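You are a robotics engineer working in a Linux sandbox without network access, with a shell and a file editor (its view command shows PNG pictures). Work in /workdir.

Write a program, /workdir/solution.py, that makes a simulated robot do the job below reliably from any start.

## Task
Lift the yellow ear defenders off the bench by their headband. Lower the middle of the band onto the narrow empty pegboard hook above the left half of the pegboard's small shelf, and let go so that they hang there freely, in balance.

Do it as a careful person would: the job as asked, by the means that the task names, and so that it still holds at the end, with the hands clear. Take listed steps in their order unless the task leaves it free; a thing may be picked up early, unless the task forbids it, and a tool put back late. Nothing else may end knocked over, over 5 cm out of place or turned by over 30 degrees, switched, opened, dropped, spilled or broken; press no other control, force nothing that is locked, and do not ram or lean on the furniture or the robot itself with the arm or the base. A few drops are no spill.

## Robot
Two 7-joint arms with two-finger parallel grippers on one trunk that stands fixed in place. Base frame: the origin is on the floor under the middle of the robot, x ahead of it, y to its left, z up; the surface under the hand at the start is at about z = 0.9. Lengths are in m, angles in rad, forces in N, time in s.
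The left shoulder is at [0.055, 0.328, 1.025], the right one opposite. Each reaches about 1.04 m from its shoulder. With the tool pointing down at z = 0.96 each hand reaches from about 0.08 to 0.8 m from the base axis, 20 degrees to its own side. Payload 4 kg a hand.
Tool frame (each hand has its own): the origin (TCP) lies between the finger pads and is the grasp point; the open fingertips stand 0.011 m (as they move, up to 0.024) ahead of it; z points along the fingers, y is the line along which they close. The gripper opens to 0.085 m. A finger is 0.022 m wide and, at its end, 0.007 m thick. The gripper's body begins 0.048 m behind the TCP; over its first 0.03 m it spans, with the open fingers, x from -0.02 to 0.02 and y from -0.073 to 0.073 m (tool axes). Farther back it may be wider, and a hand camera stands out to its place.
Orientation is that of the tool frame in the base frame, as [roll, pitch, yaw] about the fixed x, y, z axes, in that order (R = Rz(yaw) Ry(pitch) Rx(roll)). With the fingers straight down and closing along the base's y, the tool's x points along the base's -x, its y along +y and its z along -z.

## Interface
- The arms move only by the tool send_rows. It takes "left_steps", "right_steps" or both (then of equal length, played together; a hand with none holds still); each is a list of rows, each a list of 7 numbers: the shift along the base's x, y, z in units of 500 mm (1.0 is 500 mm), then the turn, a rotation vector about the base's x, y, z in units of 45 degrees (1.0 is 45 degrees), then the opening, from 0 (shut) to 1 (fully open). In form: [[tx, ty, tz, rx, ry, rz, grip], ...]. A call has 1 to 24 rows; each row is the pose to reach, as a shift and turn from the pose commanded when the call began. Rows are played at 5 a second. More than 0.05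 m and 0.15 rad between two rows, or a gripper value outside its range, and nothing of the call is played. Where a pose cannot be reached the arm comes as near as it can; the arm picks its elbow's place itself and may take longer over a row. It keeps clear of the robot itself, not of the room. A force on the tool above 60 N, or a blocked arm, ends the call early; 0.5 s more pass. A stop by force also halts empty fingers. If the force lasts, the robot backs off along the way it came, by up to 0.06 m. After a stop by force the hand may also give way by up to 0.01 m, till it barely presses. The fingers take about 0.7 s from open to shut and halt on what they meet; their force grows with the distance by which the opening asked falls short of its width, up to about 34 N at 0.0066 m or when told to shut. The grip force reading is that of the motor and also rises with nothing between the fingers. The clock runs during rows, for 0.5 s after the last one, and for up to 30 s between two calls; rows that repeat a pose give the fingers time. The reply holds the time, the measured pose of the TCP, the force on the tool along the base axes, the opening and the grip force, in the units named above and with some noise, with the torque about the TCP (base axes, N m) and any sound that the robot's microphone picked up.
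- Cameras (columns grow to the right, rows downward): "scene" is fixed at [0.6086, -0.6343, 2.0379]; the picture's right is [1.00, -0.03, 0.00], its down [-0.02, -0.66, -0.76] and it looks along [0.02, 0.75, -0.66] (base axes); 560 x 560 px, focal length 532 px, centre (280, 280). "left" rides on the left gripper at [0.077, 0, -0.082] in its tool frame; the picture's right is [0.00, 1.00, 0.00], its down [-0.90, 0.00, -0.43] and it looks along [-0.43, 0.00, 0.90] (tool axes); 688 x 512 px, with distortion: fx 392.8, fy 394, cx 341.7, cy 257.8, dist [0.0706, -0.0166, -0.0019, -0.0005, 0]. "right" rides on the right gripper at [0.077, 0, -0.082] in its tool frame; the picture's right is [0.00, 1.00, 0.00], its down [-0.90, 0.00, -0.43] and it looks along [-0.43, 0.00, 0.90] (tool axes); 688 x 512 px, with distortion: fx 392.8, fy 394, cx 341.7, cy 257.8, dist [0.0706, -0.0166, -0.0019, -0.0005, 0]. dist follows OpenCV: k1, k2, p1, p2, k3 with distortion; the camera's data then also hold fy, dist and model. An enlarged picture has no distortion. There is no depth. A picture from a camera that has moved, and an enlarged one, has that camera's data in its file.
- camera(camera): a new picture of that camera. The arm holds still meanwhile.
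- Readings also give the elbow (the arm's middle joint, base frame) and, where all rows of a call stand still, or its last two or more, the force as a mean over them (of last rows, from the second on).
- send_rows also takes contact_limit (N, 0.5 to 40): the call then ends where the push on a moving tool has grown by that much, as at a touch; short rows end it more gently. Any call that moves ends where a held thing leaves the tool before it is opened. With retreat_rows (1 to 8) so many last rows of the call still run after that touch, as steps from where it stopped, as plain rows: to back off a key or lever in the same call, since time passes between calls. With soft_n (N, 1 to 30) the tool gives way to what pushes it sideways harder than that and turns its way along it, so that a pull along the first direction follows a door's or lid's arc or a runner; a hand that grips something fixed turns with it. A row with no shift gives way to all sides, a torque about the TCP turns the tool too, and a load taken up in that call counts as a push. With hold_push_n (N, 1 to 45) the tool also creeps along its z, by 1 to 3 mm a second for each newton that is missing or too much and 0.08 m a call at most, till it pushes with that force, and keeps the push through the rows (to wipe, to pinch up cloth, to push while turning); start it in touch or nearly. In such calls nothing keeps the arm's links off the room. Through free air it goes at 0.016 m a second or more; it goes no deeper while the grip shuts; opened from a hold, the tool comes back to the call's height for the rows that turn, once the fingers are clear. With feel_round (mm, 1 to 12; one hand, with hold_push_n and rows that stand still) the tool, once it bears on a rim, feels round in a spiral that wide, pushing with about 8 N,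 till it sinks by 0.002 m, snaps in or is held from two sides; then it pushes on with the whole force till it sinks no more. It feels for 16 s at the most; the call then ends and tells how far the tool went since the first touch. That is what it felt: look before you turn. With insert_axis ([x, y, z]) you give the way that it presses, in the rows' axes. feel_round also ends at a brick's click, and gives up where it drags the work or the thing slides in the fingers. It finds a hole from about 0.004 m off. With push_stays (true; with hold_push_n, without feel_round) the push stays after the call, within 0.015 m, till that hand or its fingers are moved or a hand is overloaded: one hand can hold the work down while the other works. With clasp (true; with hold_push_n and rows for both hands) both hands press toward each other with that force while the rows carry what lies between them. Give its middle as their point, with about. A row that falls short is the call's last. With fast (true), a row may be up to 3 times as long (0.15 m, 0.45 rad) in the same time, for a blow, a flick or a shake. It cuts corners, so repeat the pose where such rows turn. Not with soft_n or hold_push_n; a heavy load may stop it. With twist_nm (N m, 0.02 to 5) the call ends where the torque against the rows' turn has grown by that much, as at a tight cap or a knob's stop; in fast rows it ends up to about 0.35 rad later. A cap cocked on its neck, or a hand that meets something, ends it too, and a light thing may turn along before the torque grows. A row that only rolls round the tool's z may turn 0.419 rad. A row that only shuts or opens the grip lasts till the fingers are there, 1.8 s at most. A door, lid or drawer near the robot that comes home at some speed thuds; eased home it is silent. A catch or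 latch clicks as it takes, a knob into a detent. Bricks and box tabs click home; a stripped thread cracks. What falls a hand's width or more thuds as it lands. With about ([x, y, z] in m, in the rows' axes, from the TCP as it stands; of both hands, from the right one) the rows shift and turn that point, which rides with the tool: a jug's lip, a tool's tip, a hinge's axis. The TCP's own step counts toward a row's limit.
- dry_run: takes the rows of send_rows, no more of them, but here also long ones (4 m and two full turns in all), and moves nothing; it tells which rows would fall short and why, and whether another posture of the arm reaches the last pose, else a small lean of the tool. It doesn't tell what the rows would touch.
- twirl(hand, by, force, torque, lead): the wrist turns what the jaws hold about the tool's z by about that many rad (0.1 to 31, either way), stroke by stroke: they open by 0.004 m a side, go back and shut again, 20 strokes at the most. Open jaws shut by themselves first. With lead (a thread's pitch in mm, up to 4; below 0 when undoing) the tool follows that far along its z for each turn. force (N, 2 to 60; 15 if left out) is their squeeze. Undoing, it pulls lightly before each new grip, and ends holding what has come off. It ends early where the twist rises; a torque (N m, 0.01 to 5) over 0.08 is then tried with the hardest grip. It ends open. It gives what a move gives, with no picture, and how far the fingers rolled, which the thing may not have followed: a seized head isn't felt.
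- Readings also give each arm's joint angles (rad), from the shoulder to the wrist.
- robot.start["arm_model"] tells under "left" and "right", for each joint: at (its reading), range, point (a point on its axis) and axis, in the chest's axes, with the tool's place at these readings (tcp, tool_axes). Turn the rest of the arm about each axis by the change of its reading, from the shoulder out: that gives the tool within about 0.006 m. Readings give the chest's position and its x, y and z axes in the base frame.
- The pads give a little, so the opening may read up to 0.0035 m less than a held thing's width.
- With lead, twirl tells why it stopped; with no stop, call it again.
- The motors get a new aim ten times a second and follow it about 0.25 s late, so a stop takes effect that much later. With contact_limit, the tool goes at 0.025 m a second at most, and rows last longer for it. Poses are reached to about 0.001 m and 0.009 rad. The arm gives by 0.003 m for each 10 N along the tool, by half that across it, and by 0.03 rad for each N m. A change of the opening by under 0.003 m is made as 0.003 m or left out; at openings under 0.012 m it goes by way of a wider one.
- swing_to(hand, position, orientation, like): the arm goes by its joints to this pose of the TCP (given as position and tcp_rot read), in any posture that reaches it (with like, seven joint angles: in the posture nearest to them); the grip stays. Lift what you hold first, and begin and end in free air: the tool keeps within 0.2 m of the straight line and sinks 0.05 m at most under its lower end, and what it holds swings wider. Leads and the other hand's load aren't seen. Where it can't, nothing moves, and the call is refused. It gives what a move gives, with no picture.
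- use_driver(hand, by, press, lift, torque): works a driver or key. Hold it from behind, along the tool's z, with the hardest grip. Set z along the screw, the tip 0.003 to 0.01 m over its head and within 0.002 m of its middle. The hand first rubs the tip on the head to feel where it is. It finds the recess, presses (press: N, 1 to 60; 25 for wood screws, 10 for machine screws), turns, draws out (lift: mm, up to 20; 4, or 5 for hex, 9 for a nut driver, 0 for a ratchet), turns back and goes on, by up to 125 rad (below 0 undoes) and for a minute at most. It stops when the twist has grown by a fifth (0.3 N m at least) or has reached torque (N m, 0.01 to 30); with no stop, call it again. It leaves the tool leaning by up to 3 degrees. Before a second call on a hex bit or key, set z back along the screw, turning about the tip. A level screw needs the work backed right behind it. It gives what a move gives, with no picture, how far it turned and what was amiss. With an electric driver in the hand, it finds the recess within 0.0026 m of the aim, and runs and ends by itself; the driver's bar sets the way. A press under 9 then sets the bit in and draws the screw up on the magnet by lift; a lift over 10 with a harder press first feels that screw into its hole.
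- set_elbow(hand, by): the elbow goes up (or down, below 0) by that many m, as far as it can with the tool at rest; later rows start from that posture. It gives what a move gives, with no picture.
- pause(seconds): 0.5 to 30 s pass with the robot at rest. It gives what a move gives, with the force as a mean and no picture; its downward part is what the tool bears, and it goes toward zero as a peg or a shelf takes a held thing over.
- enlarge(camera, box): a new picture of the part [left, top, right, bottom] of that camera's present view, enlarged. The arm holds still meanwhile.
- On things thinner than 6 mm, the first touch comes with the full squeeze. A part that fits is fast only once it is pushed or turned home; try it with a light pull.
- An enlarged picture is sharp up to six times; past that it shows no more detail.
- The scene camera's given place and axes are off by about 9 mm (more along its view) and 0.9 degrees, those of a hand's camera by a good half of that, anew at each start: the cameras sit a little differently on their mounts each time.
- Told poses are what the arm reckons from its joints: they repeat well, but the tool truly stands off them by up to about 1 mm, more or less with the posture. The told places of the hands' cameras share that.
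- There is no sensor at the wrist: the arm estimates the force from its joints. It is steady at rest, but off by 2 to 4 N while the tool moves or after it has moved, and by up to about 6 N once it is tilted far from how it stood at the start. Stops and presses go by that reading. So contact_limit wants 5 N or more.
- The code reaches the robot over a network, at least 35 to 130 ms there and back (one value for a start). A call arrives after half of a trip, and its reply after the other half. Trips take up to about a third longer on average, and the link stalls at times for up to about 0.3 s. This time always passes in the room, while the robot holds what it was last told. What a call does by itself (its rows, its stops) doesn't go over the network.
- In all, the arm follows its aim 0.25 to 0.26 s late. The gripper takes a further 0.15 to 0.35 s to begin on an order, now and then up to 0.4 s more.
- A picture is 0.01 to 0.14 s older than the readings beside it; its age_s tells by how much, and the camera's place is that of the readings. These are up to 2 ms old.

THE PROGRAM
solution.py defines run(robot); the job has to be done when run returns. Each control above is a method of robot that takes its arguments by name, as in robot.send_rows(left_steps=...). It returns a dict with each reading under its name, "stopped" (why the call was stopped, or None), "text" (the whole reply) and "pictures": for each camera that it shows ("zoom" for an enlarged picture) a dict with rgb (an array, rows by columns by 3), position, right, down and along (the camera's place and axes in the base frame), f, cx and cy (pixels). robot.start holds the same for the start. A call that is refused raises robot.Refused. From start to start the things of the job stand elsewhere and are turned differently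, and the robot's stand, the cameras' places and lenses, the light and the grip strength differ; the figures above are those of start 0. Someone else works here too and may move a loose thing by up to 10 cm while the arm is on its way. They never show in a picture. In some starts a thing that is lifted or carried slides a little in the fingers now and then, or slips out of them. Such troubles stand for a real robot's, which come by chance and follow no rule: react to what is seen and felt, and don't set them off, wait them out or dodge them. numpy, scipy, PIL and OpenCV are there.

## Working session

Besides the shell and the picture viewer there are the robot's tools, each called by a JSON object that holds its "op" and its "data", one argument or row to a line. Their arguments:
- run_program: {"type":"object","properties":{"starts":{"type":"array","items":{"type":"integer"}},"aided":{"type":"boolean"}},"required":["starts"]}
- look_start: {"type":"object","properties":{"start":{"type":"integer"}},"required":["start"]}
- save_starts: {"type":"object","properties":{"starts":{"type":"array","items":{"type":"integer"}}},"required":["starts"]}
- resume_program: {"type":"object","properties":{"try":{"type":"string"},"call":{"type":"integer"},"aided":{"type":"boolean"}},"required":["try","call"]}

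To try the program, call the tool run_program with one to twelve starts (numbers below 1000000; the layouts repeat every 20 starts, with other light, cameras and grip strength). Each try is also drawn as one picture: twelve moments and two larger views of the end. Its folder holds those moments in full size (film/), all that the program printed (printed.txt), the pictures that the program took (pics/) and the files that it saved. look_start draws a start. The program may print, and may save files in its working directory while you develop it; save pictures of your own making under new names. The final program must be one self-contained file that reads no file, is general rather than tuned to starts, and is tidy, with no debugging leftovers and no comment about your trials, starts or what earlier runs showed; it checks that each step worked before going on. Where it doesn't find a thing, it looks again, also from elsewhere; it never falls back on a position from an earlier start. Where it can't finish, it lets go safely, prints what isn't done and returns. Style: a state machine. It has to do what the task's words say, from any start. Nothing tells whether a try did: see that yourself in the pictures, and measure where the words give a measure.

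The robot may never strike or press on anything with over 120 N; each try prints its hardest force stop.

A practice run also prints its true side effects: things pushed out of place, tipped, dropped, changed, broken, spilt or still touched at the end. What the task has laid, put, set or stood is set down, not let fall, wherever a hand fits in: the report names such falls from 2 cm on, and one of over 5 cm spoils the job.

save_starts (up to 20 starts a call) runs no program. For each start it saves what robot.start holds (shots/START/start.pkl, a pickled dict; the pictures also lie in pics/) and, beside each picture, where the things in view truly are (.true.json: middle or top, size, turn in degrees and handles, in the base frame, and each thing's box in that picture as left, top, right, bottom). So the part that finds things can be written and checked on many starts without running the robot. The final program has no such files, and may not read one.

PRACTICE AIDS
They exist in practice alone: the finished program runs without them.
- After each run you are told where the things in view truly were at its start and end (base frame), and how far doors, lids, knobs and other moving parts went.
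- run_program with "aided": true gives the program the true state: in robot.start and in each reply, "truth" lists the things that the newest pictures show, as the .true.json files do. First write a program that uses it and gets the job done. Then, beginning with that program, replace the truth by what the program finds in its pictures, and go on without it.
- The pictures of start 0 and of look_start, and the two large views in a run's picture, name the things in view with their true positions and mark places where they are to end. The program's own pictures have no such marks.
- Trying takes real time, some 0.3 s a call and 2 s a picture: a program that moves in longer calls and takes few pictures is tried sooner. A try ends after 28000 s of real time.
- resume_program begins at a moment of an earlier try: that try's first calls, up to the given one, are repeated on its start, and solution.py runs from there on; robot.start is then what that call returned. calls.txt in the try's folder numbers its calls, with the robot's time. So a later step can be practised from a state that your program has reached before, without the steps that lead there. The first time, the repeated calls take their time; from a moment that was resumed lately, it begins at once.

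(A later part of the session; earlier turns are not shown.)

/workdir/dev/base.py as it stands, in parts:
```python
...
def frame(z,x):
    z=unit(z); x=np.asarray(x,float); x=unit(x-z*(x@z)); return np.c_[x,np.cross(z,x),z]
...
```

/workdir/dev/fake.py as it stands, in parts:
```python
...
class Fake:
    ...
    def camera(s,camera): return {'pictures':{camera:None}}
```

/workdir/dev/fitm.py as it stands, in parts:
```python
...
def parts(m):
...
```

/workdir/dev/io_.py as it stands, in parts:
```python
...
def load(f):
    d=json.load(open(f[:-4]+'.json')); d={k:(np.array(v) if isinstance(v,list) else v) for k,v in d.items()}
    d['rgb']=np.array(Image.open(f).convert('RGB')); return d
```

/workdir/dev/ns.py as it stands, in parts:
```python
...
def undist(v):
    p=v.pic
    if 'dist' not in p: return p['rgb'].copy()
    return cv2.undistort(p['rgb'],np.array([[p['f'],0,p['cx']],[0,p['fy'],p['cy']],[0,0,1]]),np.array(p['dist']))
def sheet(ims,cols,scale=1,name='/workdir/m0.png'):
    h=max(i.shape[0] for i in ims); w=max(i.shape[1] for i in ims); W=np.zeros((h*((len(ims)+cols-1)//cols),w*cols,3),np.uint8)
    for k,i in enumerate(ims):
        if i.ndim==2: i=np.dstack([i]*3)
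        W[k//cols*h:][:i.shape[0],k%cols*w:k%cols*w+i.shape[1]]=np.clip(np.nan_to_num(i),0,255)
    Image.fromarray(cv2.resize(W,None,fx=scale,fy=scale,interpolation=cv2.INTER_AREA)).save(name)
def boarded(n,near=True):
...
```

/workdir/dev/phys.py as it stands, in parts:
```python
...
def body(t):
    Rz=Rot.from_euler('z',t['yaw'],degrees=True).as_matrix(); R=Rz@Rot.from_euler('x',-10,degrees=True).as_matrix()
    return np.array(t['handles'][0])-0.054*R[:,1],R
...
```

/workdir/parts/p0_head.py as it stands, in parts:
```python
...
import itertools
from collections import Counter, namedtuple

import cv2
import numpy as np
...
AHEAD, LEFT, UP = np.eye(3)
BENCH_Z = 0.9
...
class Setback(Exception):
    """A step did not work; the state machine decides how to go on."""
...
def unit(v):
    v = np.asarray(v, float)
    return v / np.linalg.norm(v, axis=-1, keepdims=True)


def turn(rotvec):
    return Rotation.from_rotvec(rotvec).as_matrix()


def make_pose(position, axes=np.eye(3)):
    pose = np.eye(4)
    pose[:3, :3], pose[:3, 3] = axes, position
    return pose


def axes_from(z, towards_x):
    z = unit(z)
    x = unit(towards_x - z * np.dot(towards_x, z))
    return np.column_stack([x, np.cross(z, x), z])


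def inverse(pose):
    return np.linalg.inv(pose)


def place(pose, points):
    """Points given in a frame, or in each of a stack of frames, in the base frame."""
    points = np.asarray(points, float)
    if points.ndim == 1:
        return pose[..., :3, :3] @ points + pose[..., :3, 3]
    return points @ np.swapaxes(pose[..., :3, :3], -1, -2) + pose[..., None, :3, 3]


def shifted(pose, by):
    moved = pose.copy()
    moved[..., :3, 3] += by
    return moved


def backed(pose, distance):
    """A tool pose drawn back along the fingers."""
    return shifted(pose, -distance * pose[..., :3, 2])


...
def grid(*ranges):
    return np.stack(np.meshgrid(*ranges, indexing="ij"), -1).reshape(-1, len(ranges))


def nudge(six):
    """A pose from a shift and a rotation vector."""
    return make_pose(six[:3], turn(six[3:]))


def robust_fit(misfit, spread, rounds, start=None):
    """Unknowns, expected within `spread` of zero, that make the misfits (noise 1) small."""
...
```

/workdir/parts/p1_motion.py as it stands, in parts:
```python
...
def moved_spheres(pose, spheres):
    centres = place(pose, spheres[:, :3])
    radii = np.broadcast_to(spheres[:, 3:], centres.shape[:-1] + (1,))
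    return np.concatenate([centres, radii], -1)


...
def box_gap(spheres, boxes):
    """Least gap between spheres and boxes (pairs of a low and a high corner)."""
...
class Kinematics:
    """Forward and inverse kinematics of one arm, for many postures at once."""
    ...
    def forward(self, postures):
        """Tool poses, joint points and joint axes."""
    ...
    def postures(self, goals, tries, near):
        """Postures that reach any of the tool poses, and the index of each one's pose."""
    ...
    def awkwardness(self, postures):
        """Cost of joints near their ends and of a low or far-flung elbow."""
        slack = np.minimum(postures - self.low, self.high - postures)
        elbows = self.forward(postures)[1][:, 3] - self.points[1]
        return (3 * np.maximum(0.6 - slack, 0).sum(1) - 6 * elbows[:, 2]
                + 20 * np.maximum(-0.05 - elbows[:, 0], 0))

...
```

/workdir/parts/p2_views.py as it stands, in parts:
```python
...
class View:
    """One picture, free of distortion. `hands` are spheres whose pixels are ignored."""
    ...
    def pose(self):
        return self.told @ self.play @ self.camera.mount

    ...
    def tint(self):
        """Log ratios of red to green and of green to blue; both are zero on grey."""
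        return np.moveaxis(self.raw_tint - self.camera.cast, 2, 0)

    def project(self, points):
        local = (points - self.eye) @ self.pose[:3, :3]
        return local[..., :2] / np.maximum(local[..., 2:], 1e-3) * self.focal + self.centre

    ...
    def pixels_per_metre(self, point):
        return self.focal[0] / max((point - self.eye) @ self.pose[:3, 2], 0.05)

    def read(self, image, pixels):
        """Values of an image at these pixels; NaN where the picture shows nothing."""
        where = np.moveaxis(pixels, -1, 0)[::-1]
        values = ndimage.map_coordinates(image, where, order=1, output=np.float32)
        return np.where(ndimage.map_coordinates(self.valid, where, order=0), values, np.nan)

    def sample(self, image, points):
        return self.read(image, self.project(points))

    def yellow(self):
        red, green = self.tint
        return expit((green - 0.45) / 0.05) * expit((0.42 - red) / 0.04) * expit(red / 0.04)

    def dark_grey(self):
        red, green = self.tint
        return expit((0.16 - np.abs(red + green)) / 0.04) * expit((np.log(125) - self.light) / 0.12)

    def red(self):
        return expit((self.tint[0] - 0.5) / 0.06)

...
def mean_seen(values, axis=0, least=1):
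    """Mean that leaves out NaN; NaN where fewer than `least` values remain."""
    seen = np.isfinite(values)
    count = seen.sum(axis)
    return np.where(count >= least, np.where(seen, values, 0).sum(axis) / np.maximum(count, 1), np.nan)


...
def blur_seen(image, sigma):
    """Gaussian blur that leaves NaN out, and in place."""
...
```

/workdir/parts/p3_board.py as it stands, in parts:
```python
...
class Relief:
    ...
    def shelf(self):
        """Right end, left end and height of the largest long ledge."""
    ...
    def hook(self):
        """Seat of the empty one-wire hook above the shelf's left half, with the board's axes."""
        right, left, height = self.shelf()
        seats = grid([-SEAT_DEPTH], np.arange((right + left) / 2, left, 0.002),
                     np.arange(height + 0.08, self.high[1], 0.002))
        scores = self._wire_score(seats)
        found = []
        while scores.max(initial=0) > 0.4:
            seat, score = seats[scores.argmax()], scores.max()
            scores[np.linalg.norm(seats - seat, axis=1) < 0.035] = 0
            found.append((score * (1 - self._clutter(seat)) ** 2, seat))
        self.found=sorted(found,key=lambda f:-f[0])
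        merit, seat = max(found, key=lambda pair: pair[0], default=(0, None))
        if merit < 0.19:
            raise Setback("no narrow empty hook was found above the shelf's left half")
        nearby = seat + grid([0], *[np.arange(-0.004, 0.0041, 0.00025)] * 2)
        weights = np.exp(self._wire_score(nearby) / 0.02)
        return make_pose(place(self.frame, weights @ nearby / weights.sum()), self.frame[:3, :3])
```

View /workdir/m0.png

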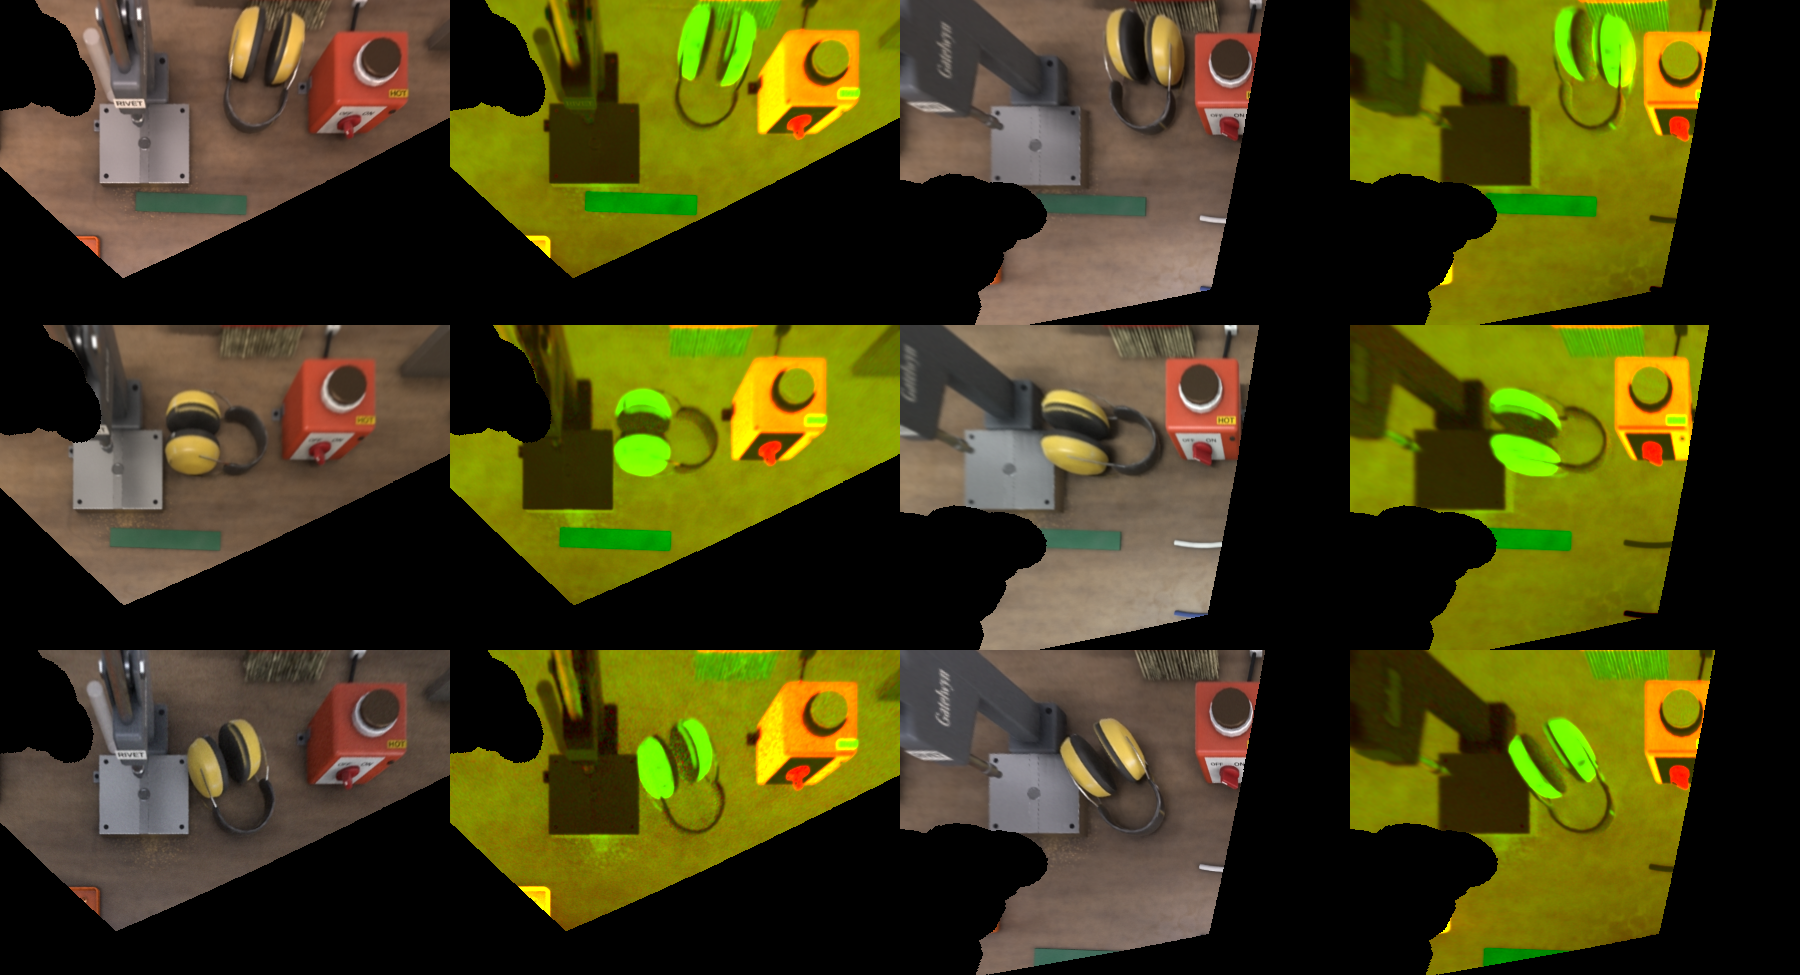

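```bash
cd /workdir; python - <<'E'
p=open('parts/p3_board.py').read()
p=p.replace("        self.found=sorted(found,key=lambda f:-f[0])\n","").replace("if merit < 0.19:","if merit < 0.17:")
open('parts/p3_board.py','w').write(p)
p=open('parts/p2_views.py').read()
a=p.index("    def dark_grey"); b=p.index("    def red(self)")
p=p[:a]+'''    def grey(self):
        return expit((0.17 - np.abs(self.tint.sum(0))) / 0.035)

    def dark_grey(self):
        return self.grey() * expit((np.log(125) - self.light) / 0.12)

'''+p[b:]
open('parts/p2_views.py','w').write(p)
E
cat > parts/p4_room.py <<'E'
# ------------------------------------------------------------------ bench

# Shapes of the bench's fittings: boxes about the middle of the foot, in the room's axes.
PRESS_BODY = np.array([[(-0.072, -0.080, 0), (0.072, 0.080, 0.028)],
                       [(0.070, -0.040, 0), (0.158, 0.040, 0.035)],
                       [(0.084, -0.022, 0), (0.142, 0.022, 0.190)],
                       [(-0.014, -0.026, 0.120), (0.142, 0.026, 0.190)]])
PRESS_RAM_AND_LEVER = np.array([[(-0.012, -0.015, 0), (0.060, 0.015, 0.280)],
                                [(-0.020, 0.020, 0.100), (0.025, 0.065, 0.240)],
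                                [(0.034, -0.028, 0.190), (0.090, 0.028, 0.280)],
                                [(0.034, -0.014, 0.190), (0.090, 0.014, 0.475)]])
SEALER_BODY = np.array([[(-0.060, -0.060, 0), (0.060, 0.060, 0.095)]])
SEALER_SWITCH_AND_PAD = np.array([[(-0.087, -0.020, 0), (-0.060, 0.030, 0.075)],
                                  [(-0.020, -0.040, 0), (0.060, 0.040, 0.112)]])
FAR = 3.0


class Room:
    """Boxes that the arms keep out of, in axes squared to the pegboard, and the bare bench."""

    CELL = 0.005

    def __init__(self):
        self.frame = np.eye(4)
        self.wall = 0.75
        self.fittings = np.array([[(0.52, -FAR, 0), (FAR, FAR, BENCH_Z + 0.52)],
                                  [(0, -FAR, 0), (FAR, FAR, BENCH_Z + 0.08)]])
        self.xs, self.ys = np.arange(0.2, 0.9, self.CELL), np.arange(-0.5, 0.5, self.CELL)
        self.bare = np.zeros((len(self.xs), len(self.ys)), bool)

    def set_wall(self, board):
        """Keep off the board, with its hooks, tools and shelf."""
        self.frame = make_pose(np.zeros(3), board.frame[:3, :3])
        self.wall = place(inverse(self.frame), board.frame[:3, 3])[0] - 0.105

    def gap(self, spheres, wall=True, bench=True):
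        sides = [[(0.45, 0.45, 0), (FAR, FAR, BENCH_Z + 0.25)], [(0.45, -FAR, 0), (FAR, -0.45, BENCH_Z + 0.25)]]
        boxes = [*self.fittings, *np.array(sides)]
        if wall:
            boxes.append(np.array([(self.wall, -FAR, 0), (FAR, FAR, FAR)]))
        if bench:
            boxes.append(np.array([(0.1, -FAR, 0), (FAR, FAR, BENCH_Z)]))
        return box_gap(moved_spheres(inverse(self.frame), spheres), boxes)

    def _locate(self, views, colour, body, name):
        """Where a shape of this colour stands free on the bench."""
        corners = np.vstack([grid(*np.linspace(low, high, 4).T) for low, high in body])
        low, high = body[0][0] - 0.04, body[0][1] + 0.04
        around = np.vstack([np.linspace([low[0], y, 0], [x, end, 0], 6) for y, x, end in
                            ((low[1], low[0], high[1]), (low[1], 0, low[1]), (high[1], 0, high[1]))])
        maps = [colour(view) for view in views]

        def share(feet, points):
            points = place(self.frame, feet[:, None] + points)
            seen = [view.sample(image, points) for view, image in zip(views, maps)]
            return np.nan_to_num(mean_seen(np.array(seen)), nan=0.3).mean(1)

        feet = grid(np.arange(0.35, self.wall, 0.012), np.arange(-0.42, 0.42, 0.012), [BENCH_Z])
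        for _ in range(2):
            scores = share(feet, corners) - 0.5 * share(feet, around)
            foot = feet[scores.argmax()]
            feet = foot + grid(*[np.arange(-0.012, 0.013, 0.002)] * 2, [0])
        print(name, foot, scores.max())
        if scores.max() < 0.5:
            raise Setback(f"the {name} was not found")
        return foot

    def survey(self, views):
        press = self._locate(views, View.grey, PRESS_BODY, "rivet press")
        sealer = self._locate(views, View.red, SEALER_BODY, "heat sealer")
        self.fittings = np.vstack([press + PRESS_BODY, press + PRESS_RAM_AND_LEVER,
                                   sealer + SEALER_BODY, sealer + SEALER_SWITCH_AND_PAD])

    def chart_bare(self, views, defenders):
        """Note where the bench shows bare wood, or only the defenders lie."""
        cells = place(self.frame, grid(self.xs, self.ys, [BENCH_Z]))
        wood = np.fmax.reduce([view.sample(cv2.blur(view.wood(), (3, 3)), cells) for view in views]) > 0.5
        wood |= cKDTree(place(defenders, DEFENDERS.vertices)[:, :2]).query(cells[:, :2])[0] < 0.02
        self.bare = ndimage.binary_closing(wood.reshape(self.bare.shape), np.ones((2, 2)))

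    def bare_margin(self, points):
        """Distance from under these points to anything that lies on the bench."""
        margins = ndimage.distance_transform_edt(self.bare) * self.CELL
        where = (place(inverse(self.frame), points)[..., :2] - [self.xs[0], self.ys[0]]) / self.CELL
        return ndimage.map_coordinates(margins, np.moveaxis(where, -1, 0), order=1)


E
cat > parts/p5_defenders.py <<'E'
# ------------------------------------------------------------------ ear defenders

# Their frame: origin in the middle of the band's arc, x across the cups, y to the band's middle.
BAND_RADII = np.array([0.0539, 0.0556, 0])
BAND_HALF_THICKNESS, BAND_HALF_WIDTH, BAND_END = 0.0029, 0.0171, 1.947
BAND_MIDDLE = np.array([0, BAND_RADII[1] - BAND_HALF_THICKNESS, 0])  # on its inner face
CUPS_MIDDLE = np.array([0, -0.0826, 0])
CUP_RADII = np.array([0, 0.0493, 0.0403])
CUSHION_RINGS = (0.0127, 0.815), (0.0169, 1), (0.0282, 1)  # x and scale
SHELL_RINGS = (0.0282, 1), (0.035, 1.009), (0.0519, 0.877), (0.0622, 0.473)
TURNED_OVER = make_pose(np.zeros(3), turn([0, np.pi, 0]))  # they look the same so
OTHER, DARK, YELLOW = range(3)

Outline = namedtuple("Outline", "points normals colours painted")
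Sighting = namedtuple("Sighting", "pose quality")


def band_point(angle):
    """Point of the band's middle line, at an angle from its middle towards -x."""
    return BAND_RADII * [-np.sin(angle), np.cos(angle), 0]


class Defenders:
    """The ear defenders' shape, as convex parts, and its fit to pictures."""

    def __init__(self):
        def section(angle):
            width = BAND_HALF_WIDTH * (1 if abs(angle) < BAND_END else 0.35)
            outward = BAND_HALF_THICKNESS * unit(band_point(angle))
            return [band_point(angle) + i * a * outward + j * b * width * UP
                    for a, b in ((1, 0.85), (0.4, 1)) for i in (-1, 1) for j in (-1, 1)]

        sections = [section(angle) for angle in np.linspace(-BAND_END, BAND_END, 19)]
        self.parts = [np.array(first + second) for first, second in zip(sections, sections[1:])]
        self.colours = [DARK] * len(self.parts) + [DARK, YELLOW] * 2
        angles = np.linspace(0, 2 * np.pi, 28, endpoint=False)
        oval = CUP_RADII * np.column_stack([angles, np.cos(angles), np.sin(angles)])
        self.parts += [np.vstack([CUPS_MIDDLE + side * x * AHEAD + scale * oval for x, scale in rings])
                       for side in (-1, 1) for rings in (CUSHION_RINGS, SHELL_RINGS)]
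        self.vertices = np.vstack(self.parts)
        self.cup_spheres = np.array([(x, CUPS_MIDDLE[1] + y, 0, 0.041) for x in (-0.028, 0.028) for y in (-0.01, 0.01)])
        band_spheres = [(*band_point(angle), 0.017) for angle in np.linspace(-BAND_END, BAND_END, 9)]
        self.spheres = np.vstack([self.cup_spheres, band_spheres])

    def resting(self, cups_at, yaw, on_side=False):
        """Pose on the bench: on both cups and the band's edge, or else on one cup's shell."""
        axes = turn(yaw * UP) @ turn([0, np.pi / 2, 0] if on_side else [-0.175, 0, 0])
        position = cups_at - axes @ CUPS_MIDDLE
        position[2] = BENCH_Z - (self.vertices @ axes[2]).min()
        return make_pose(position, axes)

    def outline(self, view, pose):
        """The borders that a picture should show: points of the shape, with outward normals."""
        eye = place(inverse(pose), view.eye)
        ranges = np.array([np.linalg.norm(part.mean(0) - eye) for part in self.parts])
        for cushion, side in ((-4, -1), (-2, 1)):
            ranges[cushion] = ranges[cushion + 1] + 1e-4 * np.sign(side * eye[0] - SHELL_RINGS[0][0])
        order = np.argsort(-ranges)
        layers = np.zeros(view.valid.shape, np.uint8)
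        spacing = max(4, 0.003 * view.pixels_per_metre(pose[:3, 3]))
        samples = []
        for layer, index in enumerate(order, 1):
            part = self.parts[index]
            pixels = np.clip(view.project(place(pose, part)), -2000, 2000)
            hull = cv2.convexHull(pixels.astype(np.float32), returnPoints=False)[:, 0]
            cv2.fillConvexPoly(layers, np.int32(np.round(16 * pixels[hull])), layer, shift=4)
            hull = np.append(hull, hull[0])
            sides = np.diff(pixels[hull], axis=0)
            lengths = np.linalg.norm(sides, axis=1) + 1e-9
            ends = np.cumsum(lengths)
            along = np.arange(spacing / 2, ends[-1], spacing)
            k = np.searchsorted(ends, along)
            points = part[hull[k + 1]] - ((ends[k] - along) / lengths[k])[:, None] * np.diff(part[hull], axis=0)[k]
            samples.append(np.column_stack([points, sides[k, ::-1] * [1, -1] / lengths[k, None], np.full(len(k), layer)]))
        points, normals, own = np.split(np.vstack(samples), [3, 5], axis=1)
        own = own[:, 0].astype(int)
        colours = np.append(OTHER, np.array(self.colours)[order])
        pixels = view.project(place(pose, points))
        inside, outside = (view.pick(layers, pixels + step * normals) for step in (-1.5, 2.5))
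        shown = ((colours[inside] == colours[own]) & (colours[outside] != colours[own]) & (outside < own))
        return Outline(points[shown], normals[shown], colours[own[shown]], colours[layers])

    def search(self, views, guess, spread, rounds=3):
        """The pose near a guess, by shifts and turns in the base frame, that suits the colours best."""
        rng = np.random.default_rng(0)
        for size in 0.5 ** np.arange(rounds):
            nudges = rng.normal(size=(400, 6)) * spread * size
            nudges[0] = 0
            poses = np.tile(guess, (len(nudges), 1, 1))
            poses[:, :3, :3] = turn(nudges[:, 3:]) @ guess[:3, :3]
            poses = shifted(poses, nudges[:, :3] + place(guess, CUPS_MIDDLE / 2) - place(poses, CUPS_MIDDLE / 2))
            total, count = np.zeros(len(poses)), 1
            for view in views:
                points, normals, colours, _ = (part[::2] for part in self.outline(view, guess))
                pixels = view.project(place(poses, points))
                step = 0.0035 * view.pixels_per_metre(guess[:3, 3]) * normals
                for colour, image in ((DARK, view.soft_dark), (YELLOW, view.soft_yellow)):
                    mine = colours == colour
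                    contrast = (view.pick(image, pixels[:, mine] - step[mine])
                                - view.pick(image, pixels[:, mine] + step[mine]))
                    total += np.nansum(contrast, axis=1)
                count += len(points)
            guess = poses[total.argmax()]
        return Sighting(guess, total.max() / count)

    def _borders(self, view, pose, reach):
        """Outline points, their normals, how far along those the picture's borders lie, and their strength."""
        points, normals, colours, painted = self.outline(view, pose)
        pixels = view.project(place(pose, points))
        seen = view.pick(view.valid, pixels - 3 * normals) & view.pick(view.valid, pixels + 3 * normals)
        points, normals, colours, pixels = (part[seen] for part in (points, normals, colours, pixels))
        scale = view.pixels_per_metre(pose[:3, 3])
        reach = max(reach * scale, 3)
        offsets = np.arange(-reach - 3, reach + 3, 0.5)
        across = pixels[:, None] + offsets[:, None] * normals[:, None]
        chances = colour_chances(view, painted, int(0.02 * scale))
        profiles = np.where(colours[:, None] == DARK, *(view.read(image, across) for image in chances[1:]))
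        drops = np.nan_to_num(ndimage.correlate1d(profiles, np.sign(-np.arange(-6, 7)) / 6, axis=1, mode="nearest"))
        best = (drops * np.exp(-0.5 * (offsets / reach) ** 2)).argmax(1)
        return points, normals, pixels + offsets[best, None] * normals, drops[np.arange(len(best)), best]

    def fit(self, views, guess, spread=(0.01, 0.01, 0.01, 0.1, 0.1, 0.1)):
        """Draw a pose onto the borders in the pictures. The quality is the share of the outline that fits."""
        def misfit(six):
            return np.concatenate([
                ((view.project(place(guess @ nudge(six), points)) - targets) * normals).sum(1)
                / (0.7 + 0.0007 * view.pixels_per_metre(guess[:3, 3]))
                for view, (points, normals, targets, _) in zip(views, borders)])

        six = np.zeros(6)
        for reach in (0.008, 0.006, 0.004, 0.003, 0.002, 0.002):
            found = [self._borders(view, guess @ nudge(six), reach) for view in views]
            borders = [[part[each[3] > 0.4] for part in each] for each in found]
            if sum(len(each[0]) for each in borders) < 25:
                return Sighting(guess, 0)
            six = robust_fit(misfit, np.array(spread) / 3, 2, six)
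        quality = (np.abs(misfit(six)) < 1.2).sum() / sum(len(each[0]) for each in found)
        return Sighting(guess @ nudge(six), quality)

    def follow(self, views, guess, shift, angle):
        """Find them again, within about this shift and angle of a guess."""
        rough = self.search(views, guess, np.repeat([shift, angle], 3), rounds=4).pose
        return max((self.fit(views, start) for start in (guess, rough)), key=lambda seen: seen.quality)

    def find_on_bench(self, views):
        """Look for them anywhere on the bench, starting from the yellowest places."""
        spots = grid(np.arange(0.15, 0.88, 0.01), np.arange(-0.6, 0.6, 0.01), [BENCH_Z + 0.05])
        yellowness = np.nan_to_num(np.fmin.reduce([
            view.sample(cv2.GaussianBlur(view.yellow(), (0, 0), 20 * view.focal[0] / 400), spots) for view in views]))
        best = Sighting(None, 0)
        for _ in range(3):
            spot = spots[yellowness.argmax()]
            if yellowness.max() < 0.08:
                break
            yellowness[np.linalg.norm(spots - spot, axis=1) < 0.08] = 0
            for on_side in (False, True):
                rough = [self.search(views, self.resting(spot, yaw, on_side), [0.018, 0.018, 0, 0, 0, 0.2])
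                         for yaw in np.arange(12) * np.pi / 6]
                for start in sorted(rough, key=lambda seen: -seen.quality)[:2]:
                    best = max(best, self.follow(views, start.pose, 0.005, 0.1), key=lambda seen: seen.quality)
                    if best.quality > GOOD_FIT:
                        return best
        return best


def colour_chances(view, painted, margin):
    """Each pixel's chance of each colour class, learnt from where the shape is now painted."""
    shape = (16, 32, 32)
    features = np.dstack([view.light, view.raw_tint - view.camera.cast])
    bins = np.clip(((features - [2.5, -0.3, -0.3]) / [0.2, 0.04, 0.05]).astype(int), 0, np.array(shape) - 1)
    bins = np.ravel_multi_index(np.moveaxis(bins, 2, 0), shape)
    near = view.valid & (cv2.dilate(painted.astype(np.uint8), np.ones((2 * margin + 1,) * 2)) > 0)
    counts = []
    for colour in (OTHER, DARK, YELLOW):
        region = near & (cv2.erode((painted == colour).astype(np.uint8), np.ones((2, 2))) > 0)
        count = np.bincount(bins[region], minlength=np.prod(shape)).reshape(shape).astype(np.float32)
        counts.append(ndimage.gaussian_filter(count, 0.7).ravel() / max(count.sum(), 1) + 1e-6)
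    return (np.array(counts) / sum(counts))[:, bins]


DEFENDERS = Defenders()
GOOD_FIT = 0.7


E
python - <<'E'
p=open('/workdir/parts/p2_views.py').read()
p=p.replace('''    def sample(self''','''    def pick(self, image, pixels):
        """Values of an image at the nearest pixels; beyond its rim, those of the rim."""
        u, v = np.moveaxis(np.clip(pixels + 0.5, 0, self.size - 1).astype(int), -1, 0)
        return image[v, u]

    def sample(self''')
p=p.replace('''    def red(self)''','''    @cached_property
    def soft_yellow(self):
        return blur_seen(np.where(self.valid, self.yellow(), np.nan), 2)

    @cached_property
    def soft_dark(self):
        return blur_seen(np.where(self.valid, self.dark_grey(), np.nan), 2)

    def red(self)''')
open('/workdir/parts/p2_views.py','w').write(p)
p=open('/workdir/parts/p0_head.py').read()
p=p.replace("namedtuple\n","namedtuple\nfrom functools import cached_property\n",1)
open('/workdir/parts/p0_head.py','w').write(p)
E
cd dev; cat >> ns.py <<'E'
def true_def(st):
    for t in st['truth']:
        if 'yellow' in t['name'] or ('ear' in t['name'] and 'handles' in t and t['centre'][2]<1.1): return t
def drawn(v,pose=None,boxes=(),crop=None):
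    im=undist(v).copy()
    if pose is not None:
        o=DEFENDERS.outline(v,pose)
        for u,c in zip(v.project(place(pose,o.points)),o.colours): cv2.circle(im,tuple(np.int32(u.round())),0 if crop else 1,(0,255,0) if c==1 else (255,0,255),-1)
    for lo,hi in boxes:
        c=v.project(grid(*np.array([lo,hi]).T))
        for i,j in itertools.combinations(range(8),2):
            if bin(i^j).count('1')==1: cv2.line(im,tuple(np.int32(c[i])),tuple(np.int32(c[j])),(0,255,255),1)
    if crop:
        u=v.project(place(pose,CUPS_MIDDLE/2)); w=crop*v.pixels_per_metre(pose[:3,3]); s=200/w
        im=cv2.warpAffine(im,np.array([[s,0,200-s*u[0]],[0,s,200-s*u[1]]]),(400,400))
    return im
E
cat > t9.py <<'E'
from ns import *
ims=[]
for n in (1,5,6,10,15,16):
    B,V,st=boarded(n); W=[v for v in V if v.tag=='bench']; t=time.time()
    R=Room(); R.set_wall(B); R.survey(W); t1=time.time()
    s=DEFENDERS.find_on_bench(W); tr=true_def(st); P=s.pose
    print(n,round(s.quality,2),place(P,band_point(0)),Rotation.from_matrix(P[:3,:3]).as_euler('xyz',degrees=True).round(1),tr['handles'],tr['yaw'],round(t1-t,1),round(time.time()-t1,1))
    R.chart_bare(W,P)
    if n in(1,6): ims+=[drawn(v,P,R.fittings) for v in W]+[cv2.resize(R.bare[::-1,::-1].astype(np.uint8)*255,None,fx=3,fy=3)]
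sheet(ims,3,.95)
E
python t9.py
```

```text
rivet press [0.71 0.4  0.9 ] 0.8651095379495423
heat sealer [ 0.638 -0.192  0.9  ] 0.49901623093400205Traceback (most recent call last):
  File "/workdir/dev/t9.py", line 5, in <module>
    R=Room(); R.set_wall(B); R.survey(W); t1=time.time()
                             ~~~~~~~~^^^
  File "/workdir/parts/p4_room.py", line 70, in survey
    sealer = self._locate(views, View.red, SEALER_BODY, "heat sealer")
  File "/workdir/parts/p4_room.py", line 65, in _locate
    raise Setback(f"the {name} was not found")
ns.Setback: the heat sealer was not found
```

View /workdir/m0.png

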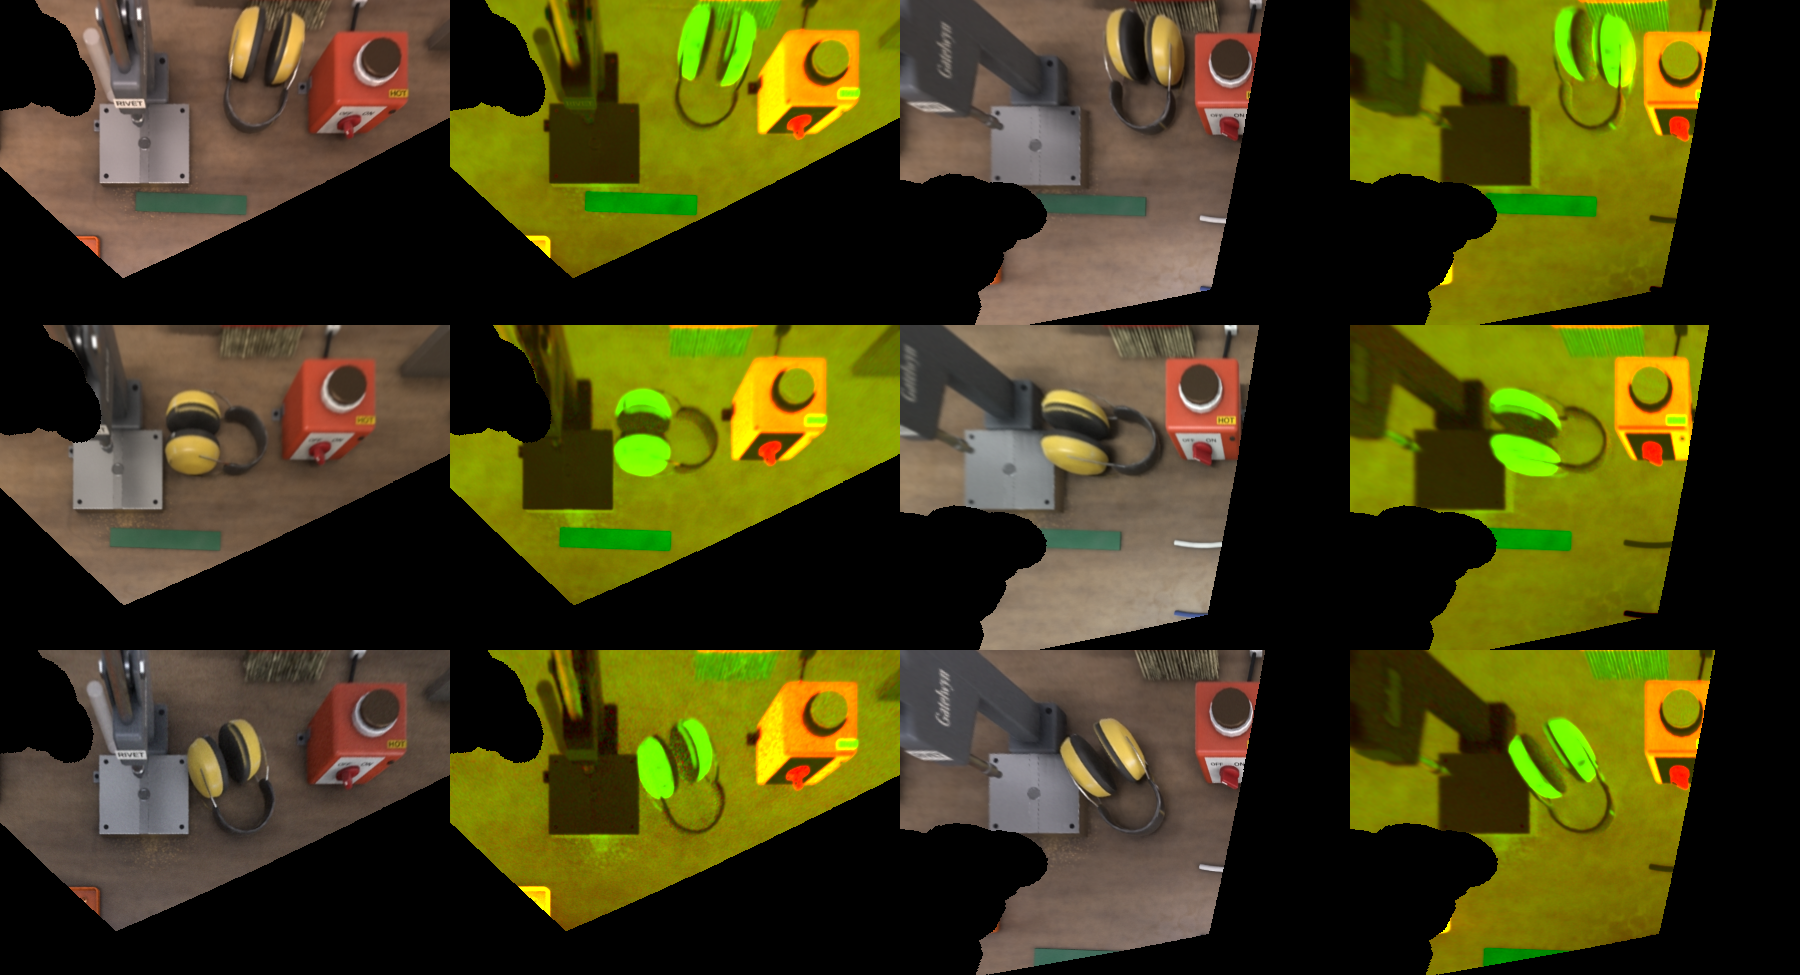

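```bash
cd /workdir; python - <<'E'
p=open('parts/p4_room.py').read()
p=p.replace('''        def share(feet, points):
            points = place(self.frame, feet[:, None] + points)
            seen = [view.sample(image, points) for view, image in zip(views, maps)]
            return np.nan_to_num(mean_seen(np.array(seen)), nan=0.3).mean(1)
''','''        def share(points):
            points = place(self.frame, feet[:, None] + points)
            seen = [view.sample(image, points) for view, image in zip(views, maps)]
            return np.nan_to_num(seen, nan=0.5).mean((0, 2))
''')
p=p.replace("scores = share(feet, corners) - 0.5 * share(feet, around)","scores = share(corners) - 0.6 * share(around)")
p=p.replace("maps = [colour(view) for view in views]","maps = [np.fmax(colour(view), ndimage.binary_fill_holes(colour(view) > 0.5)) for view in views]")
open('parts/p4_room.py','w').write(p)
E
cd dev; python t9.py
```

```text
rivet press [ 0.478 -0.12   0.9  ] 0.56087244
heat sealer [ 0.66  -0.232  0.9  ] 0.6627005
1 0.77 [ 0.5802 -0.0398  0.9208] [-8.6 -0.6 80.4] [[0.582, -0.038, 0.917]] 80.0 0.3 1.2
rivet press [ 0.35  -0.058  0.9  ] 0.57141924
heat sealer [ 0.66  -0.232  0.9  ] 0.6633551
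5 0.8 [0.6835 0.0847 0.92  ] [ -9.2   2.  -12.9] [[0.686, 0.085, 0.917]] -13.0 0.3 1.2
rivet press [ 0.452 -0.106  0.9  ] 0.5598959
heat sealer [ 0.658 -0.166  0.9  ] 0.6826978
6 0.86 [ 0.6003 -0.0682  0.9155] [-10.   -0.6 179.1] [[0.6, -0.068, 0.917]] 179.0 0.2 1.1
rivet press [0.392 0.176 0.9  ] 0.6320312
heat sealer [ 0.658 -0.22   0.9  ] 0.7358106
10 0.85 [ 0.4807 -0.0491  0.9226] [ -7.7  -0.3 105.8] [[0.482, -0.05, 0.917]] 106.0 0.3 1.2
rivet press [ 0.35 -0.08  0.9 ] 0.5772786
heat sealer [ 0.66  -0.164  0.9  ] 0.69401014
15 0.92 [0.4517 0.0142 0.918 ] [-8.5  0.2 79.6] [[0.451, 0.014, 0.917]] 79.0 0.3 1.4
rivet press [ 0.352 -0.064  0.9  ] 0.5704427
heat sealer [ 0.66  -0.228  0.9  ] 0.67082244
16 0.86 [ 0.4824 -0.0517  0.9211] [ -7.6  -0.2 118. ] [[0.483, -0.052, 0.917]] 118.0 0.3 1.2
```

```bash
cd /workdir; python - <<'E'
p=open('parts/p4_room.py').read()
p=p.replace("maps = [np.fmax(colour(view), ndimage.binary_fill_holes(colour(view) > 0.5)) for view in views]","maps = [colour(view) for view in views]")
open('parts/p4_room.py','w').write(p)
p=open('parts/p2_views.py').read()
p=p.replace('''        return expit((self.tint[0] - 0.5) / 0.06)''','''        """Red things, with the labels and knobs on them."""
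        return ndimage.binary_fill_holes(self.tint[0] > 0.5).astype(np.float32)''')
open('parts/p2_views.py','w').write(p)
E
cd dev; python t9.py | grep -v '^[0-9]'
```

```text
rivet press [0.558 0.16  0.9  ] 0.8006011
heat sealer [ 0.66  -0.232  0.9  ] 0.6624546
rivet press [0.556 0.158 0.9  ] 0.78183615
heat sealer [ 0.66  -0.226  0.9  ] 0.66726774
rivet press [0.56 0.21 0.9 ] 0.8002521
heat sealer [ 0.658 -0.166  0.9  ] 0.68038404
rivet press [0.558 0.17  0.9  ] 0.84263605
heat sealer [ 0.658 -0.22   0.9  ] 0.73427445
rivet press [0.568 0.214 0.9  ] 0.7897531
heat sealer [ 0.658 -0.164  0.9  ] 0.69243485
rivet press [0.558 0.168 0.9  ] 0.78167295
heat sealer [ 0.66  -0.228  0.9  ] 0.67481893
```

View /workdir/m0.png

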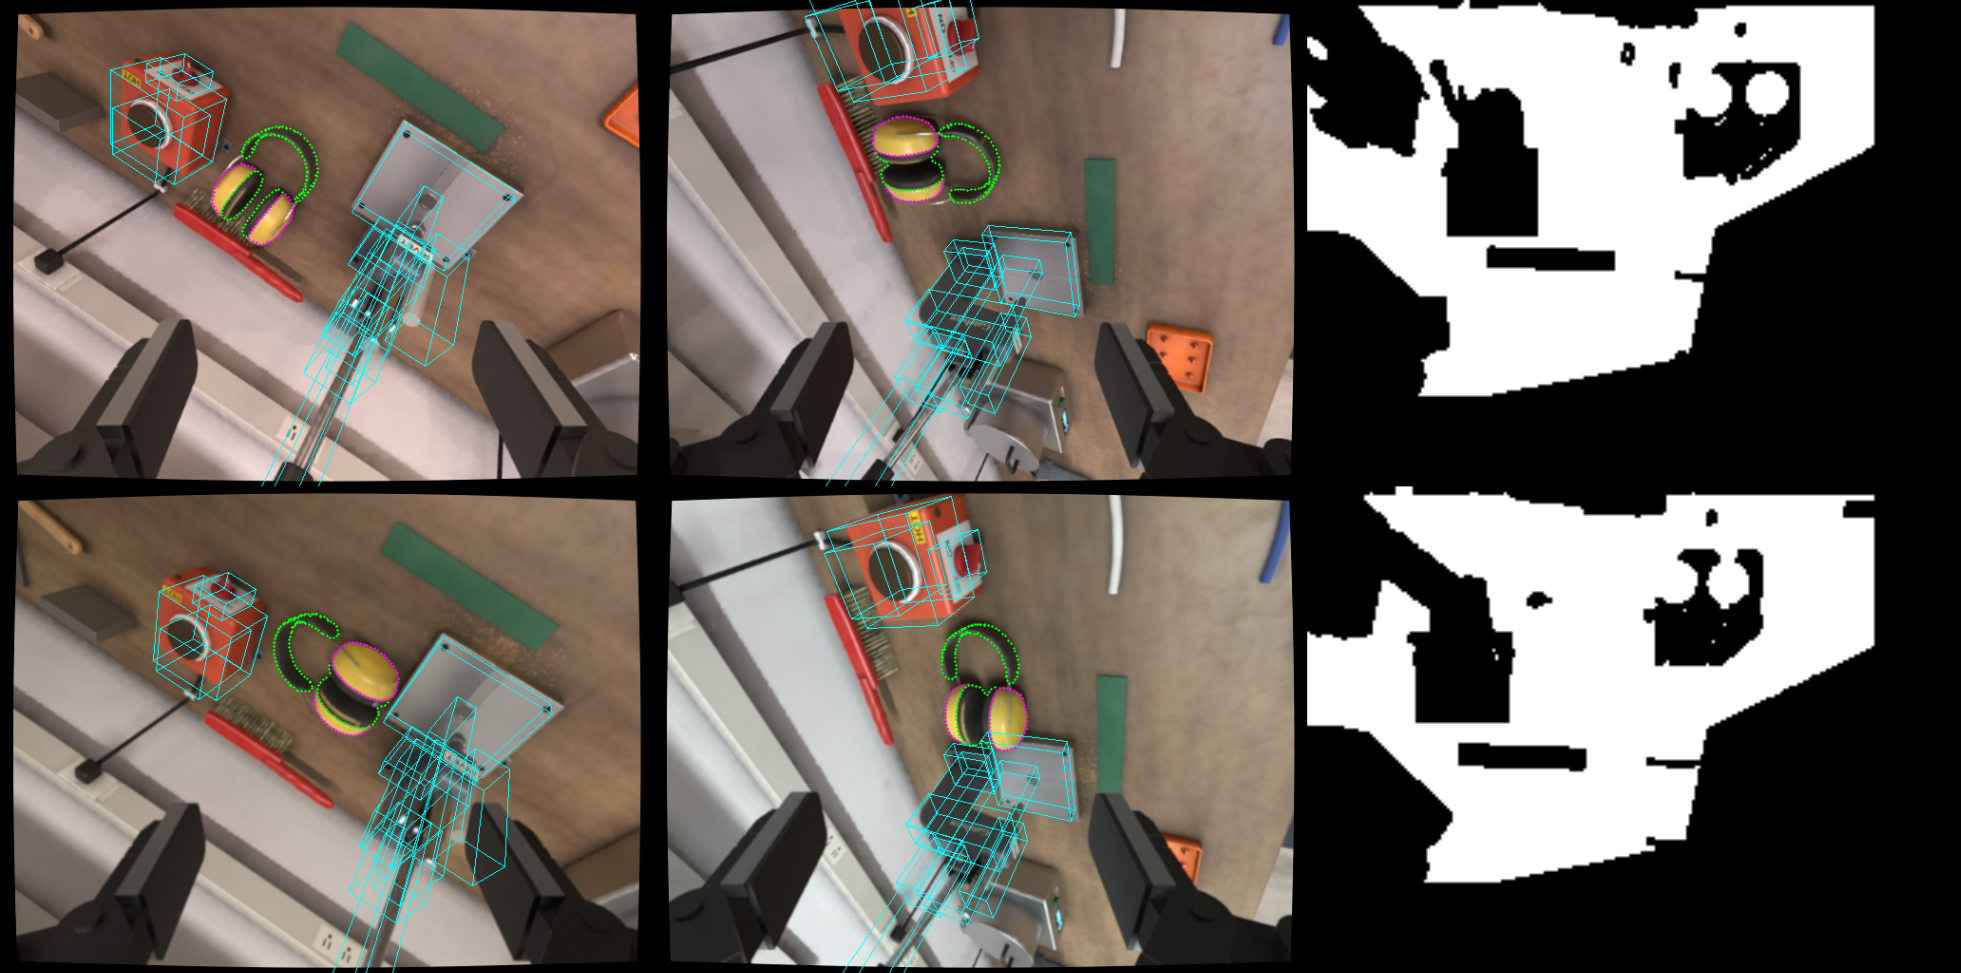

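```bash
cd /workdir/dev; cat > t10.py <<'E'
from ns import *
st=pickle.load(open('/workdir/shots/0/start.pkl','rb')); K=Kinematics(st,'left'); print(K.low,K.high,K.points[1])
HANG=np.array([[0,-1,0],[0,0,1],[-1,0,0]],float).T
def grip(phi,b,side=1):
    t=np.array([np.cos(phi),np.sin(phi),0]); ax=axes_from(-UP*np.cos(b)+t*np.sin(b),side*t)
    return backed(make_pose(band_point(phi),ax),0.009)
for y in (0.064,0.114):
    D=make_pose(np.array([0.828,y,1.603+0.027])-HANG@BAND_MIDDLE,HANG)
    print(y)
    for phi in range(30,81,10):
        print(phi,[round(float(np.linalg.norm(backed(D@grip(np.radians(phi),np.radians(b)),.31)[:3,3]-K.points[1])),3) for b in range(0,41,5)])
for side in (1,-1):
  D=make_pose(np.array([0.828,0.064,1.603+0.027])-HANG@BAND_MIDDLE,HANG)
  q,_=K.postures(np.array([D@grip(np.radians(55),np.radians(20),side)]),200,np.zeros(7)); a=K.awkwardness(q); o=np.argsort(a); kept=[]
  for i in o:
    if all(np.abs(q[i]-k).max()>0.9 for k in kept): kept.append(q[i]); print(side,q[i].round(2),a[i].round(2),K.forward(q[i])[1][0,3].round(2))
    if len(kept)>6: break
E
python t10.py
```

```text
[-3.0543 -2.1991 -3.0543  0.0349 -3.0543 -2.042  -3.0543] [3.0543 2.1991 3.0543 2.5307 3.0543 2.042  3.0543] [0.0548 0.3284 1.0249]
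0.064
30 [0.79, 0.773, 0.758, 0.746, 0.737, 0.73, 0.727, 0.726, 0.729]
40 [0.783, 0.764, 0.747, 0.733, 0.722, 0.713, 0.708, 0.706, 0.707]
50 [0.776, 0.756, 0.737, 0.722, 0.709, 0.699, 0.692, 0.688, 0.688]
60 [0.768, 0.747, 0.728, 0.711, 0.698, 0.687, 0.679, 0.675, 0.675]
70 [0.761, 0.739, 0.72, 0.703, 0.689, 0.678, 0.671, 0.667, 0.666]
80 [0.753, 0.732, 0.713, 0.697, 0.684, 0.674, 0.667, 0.663, 0.663]
0.114
30 [0.776, 0.76, 0.747, 0.737, 0.729, 0.724, 0.722, 0.723, 0.726]
40 [0.77, 0.752, 0.737, 0.724, 0.713, 0.706, 0.702, 0.701, 0.703]
50 [0.763, 0.744, 0.726, 0.711, 0.7, 0.691, 0.685, 0.682, 0.684]
60 [0.756, 0.735, 0.717, 0.701, 0.688, 0.678, 0.671, 0.668, 0.668]
70 [0.748, 0.727, 0.708, 0.692, 0.678, 0.668, 0.661, 0.657, 0.657]
80 [0.74, 0.72, 0.701, 0.685, 0.672, 0.662, 0.655, 0.652, 0.652]
1 [0.43 0.52 0.28 0.63 0.12 0.15 0.38] -2.19 [0.25 0.25 1.39]
1 [ 0.59  0.55  0.72  0.65 -0.8   0.19  1.02] -2.14 [0.25 0.21 1.38]
1 [ 0.61  0.56  0.78  0.65  2.25 -0.21 -2.07] -2.13 [0.25 0.21 1.38]
1 [ 0.22  0.54 -0.3   0.62  1.11  0.24 -0.23] -2.12 [0.27 0.29 1.39]
1 [ 0.75  0.74  1.63  0.66 -1.77  0.47  1.24] -1.84 [0.28 0.14 1.33]
1 [ 0.75  0.77  1.75  0.66  1.29 -0.52 -1.93] -1.79 [0.29 0.14 1.32]
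1 [-2.5  -0.67 -1.87  0.6  -1.53  0.38  1.28] -1.75 [0.26 0.16 1.35]
-1 [ 0.52  0.53  0.51  0.64 -0.4   0.16 -2.38] -2.17 [0.25 0.23 1.39]
-1 [ 0.3   0.52 -0.07  0.63 -2.34 -0.19 -0.08] -2.16 [0.26 0.27 1.39]
-1 [ 0.57  0.54  0.66  0.64  2.45 -0.18  0.95] -2.15 [0.25 0.22 1.38]
-1 [ 0.72  0.63  1.23  0.66 -1.43  0.33 -1.87] -2.01 [0.26 0.17 1.36]
-1 [ 0.02  0.64 -1.03  0.61 -1.38 -0.44 -0.33] -1.95 [0.31 0.33 1.36]
-1 [ 0.75  0.7   1.51  0.66  1.47 -0.43  1.26] -1.9 [0.27 0.15 1.34]
-1 [-2.5  -0.67 -1.87  0.6   1.62 -0.38  1.27] -1.74 [0.26 0.16 1.35]
```

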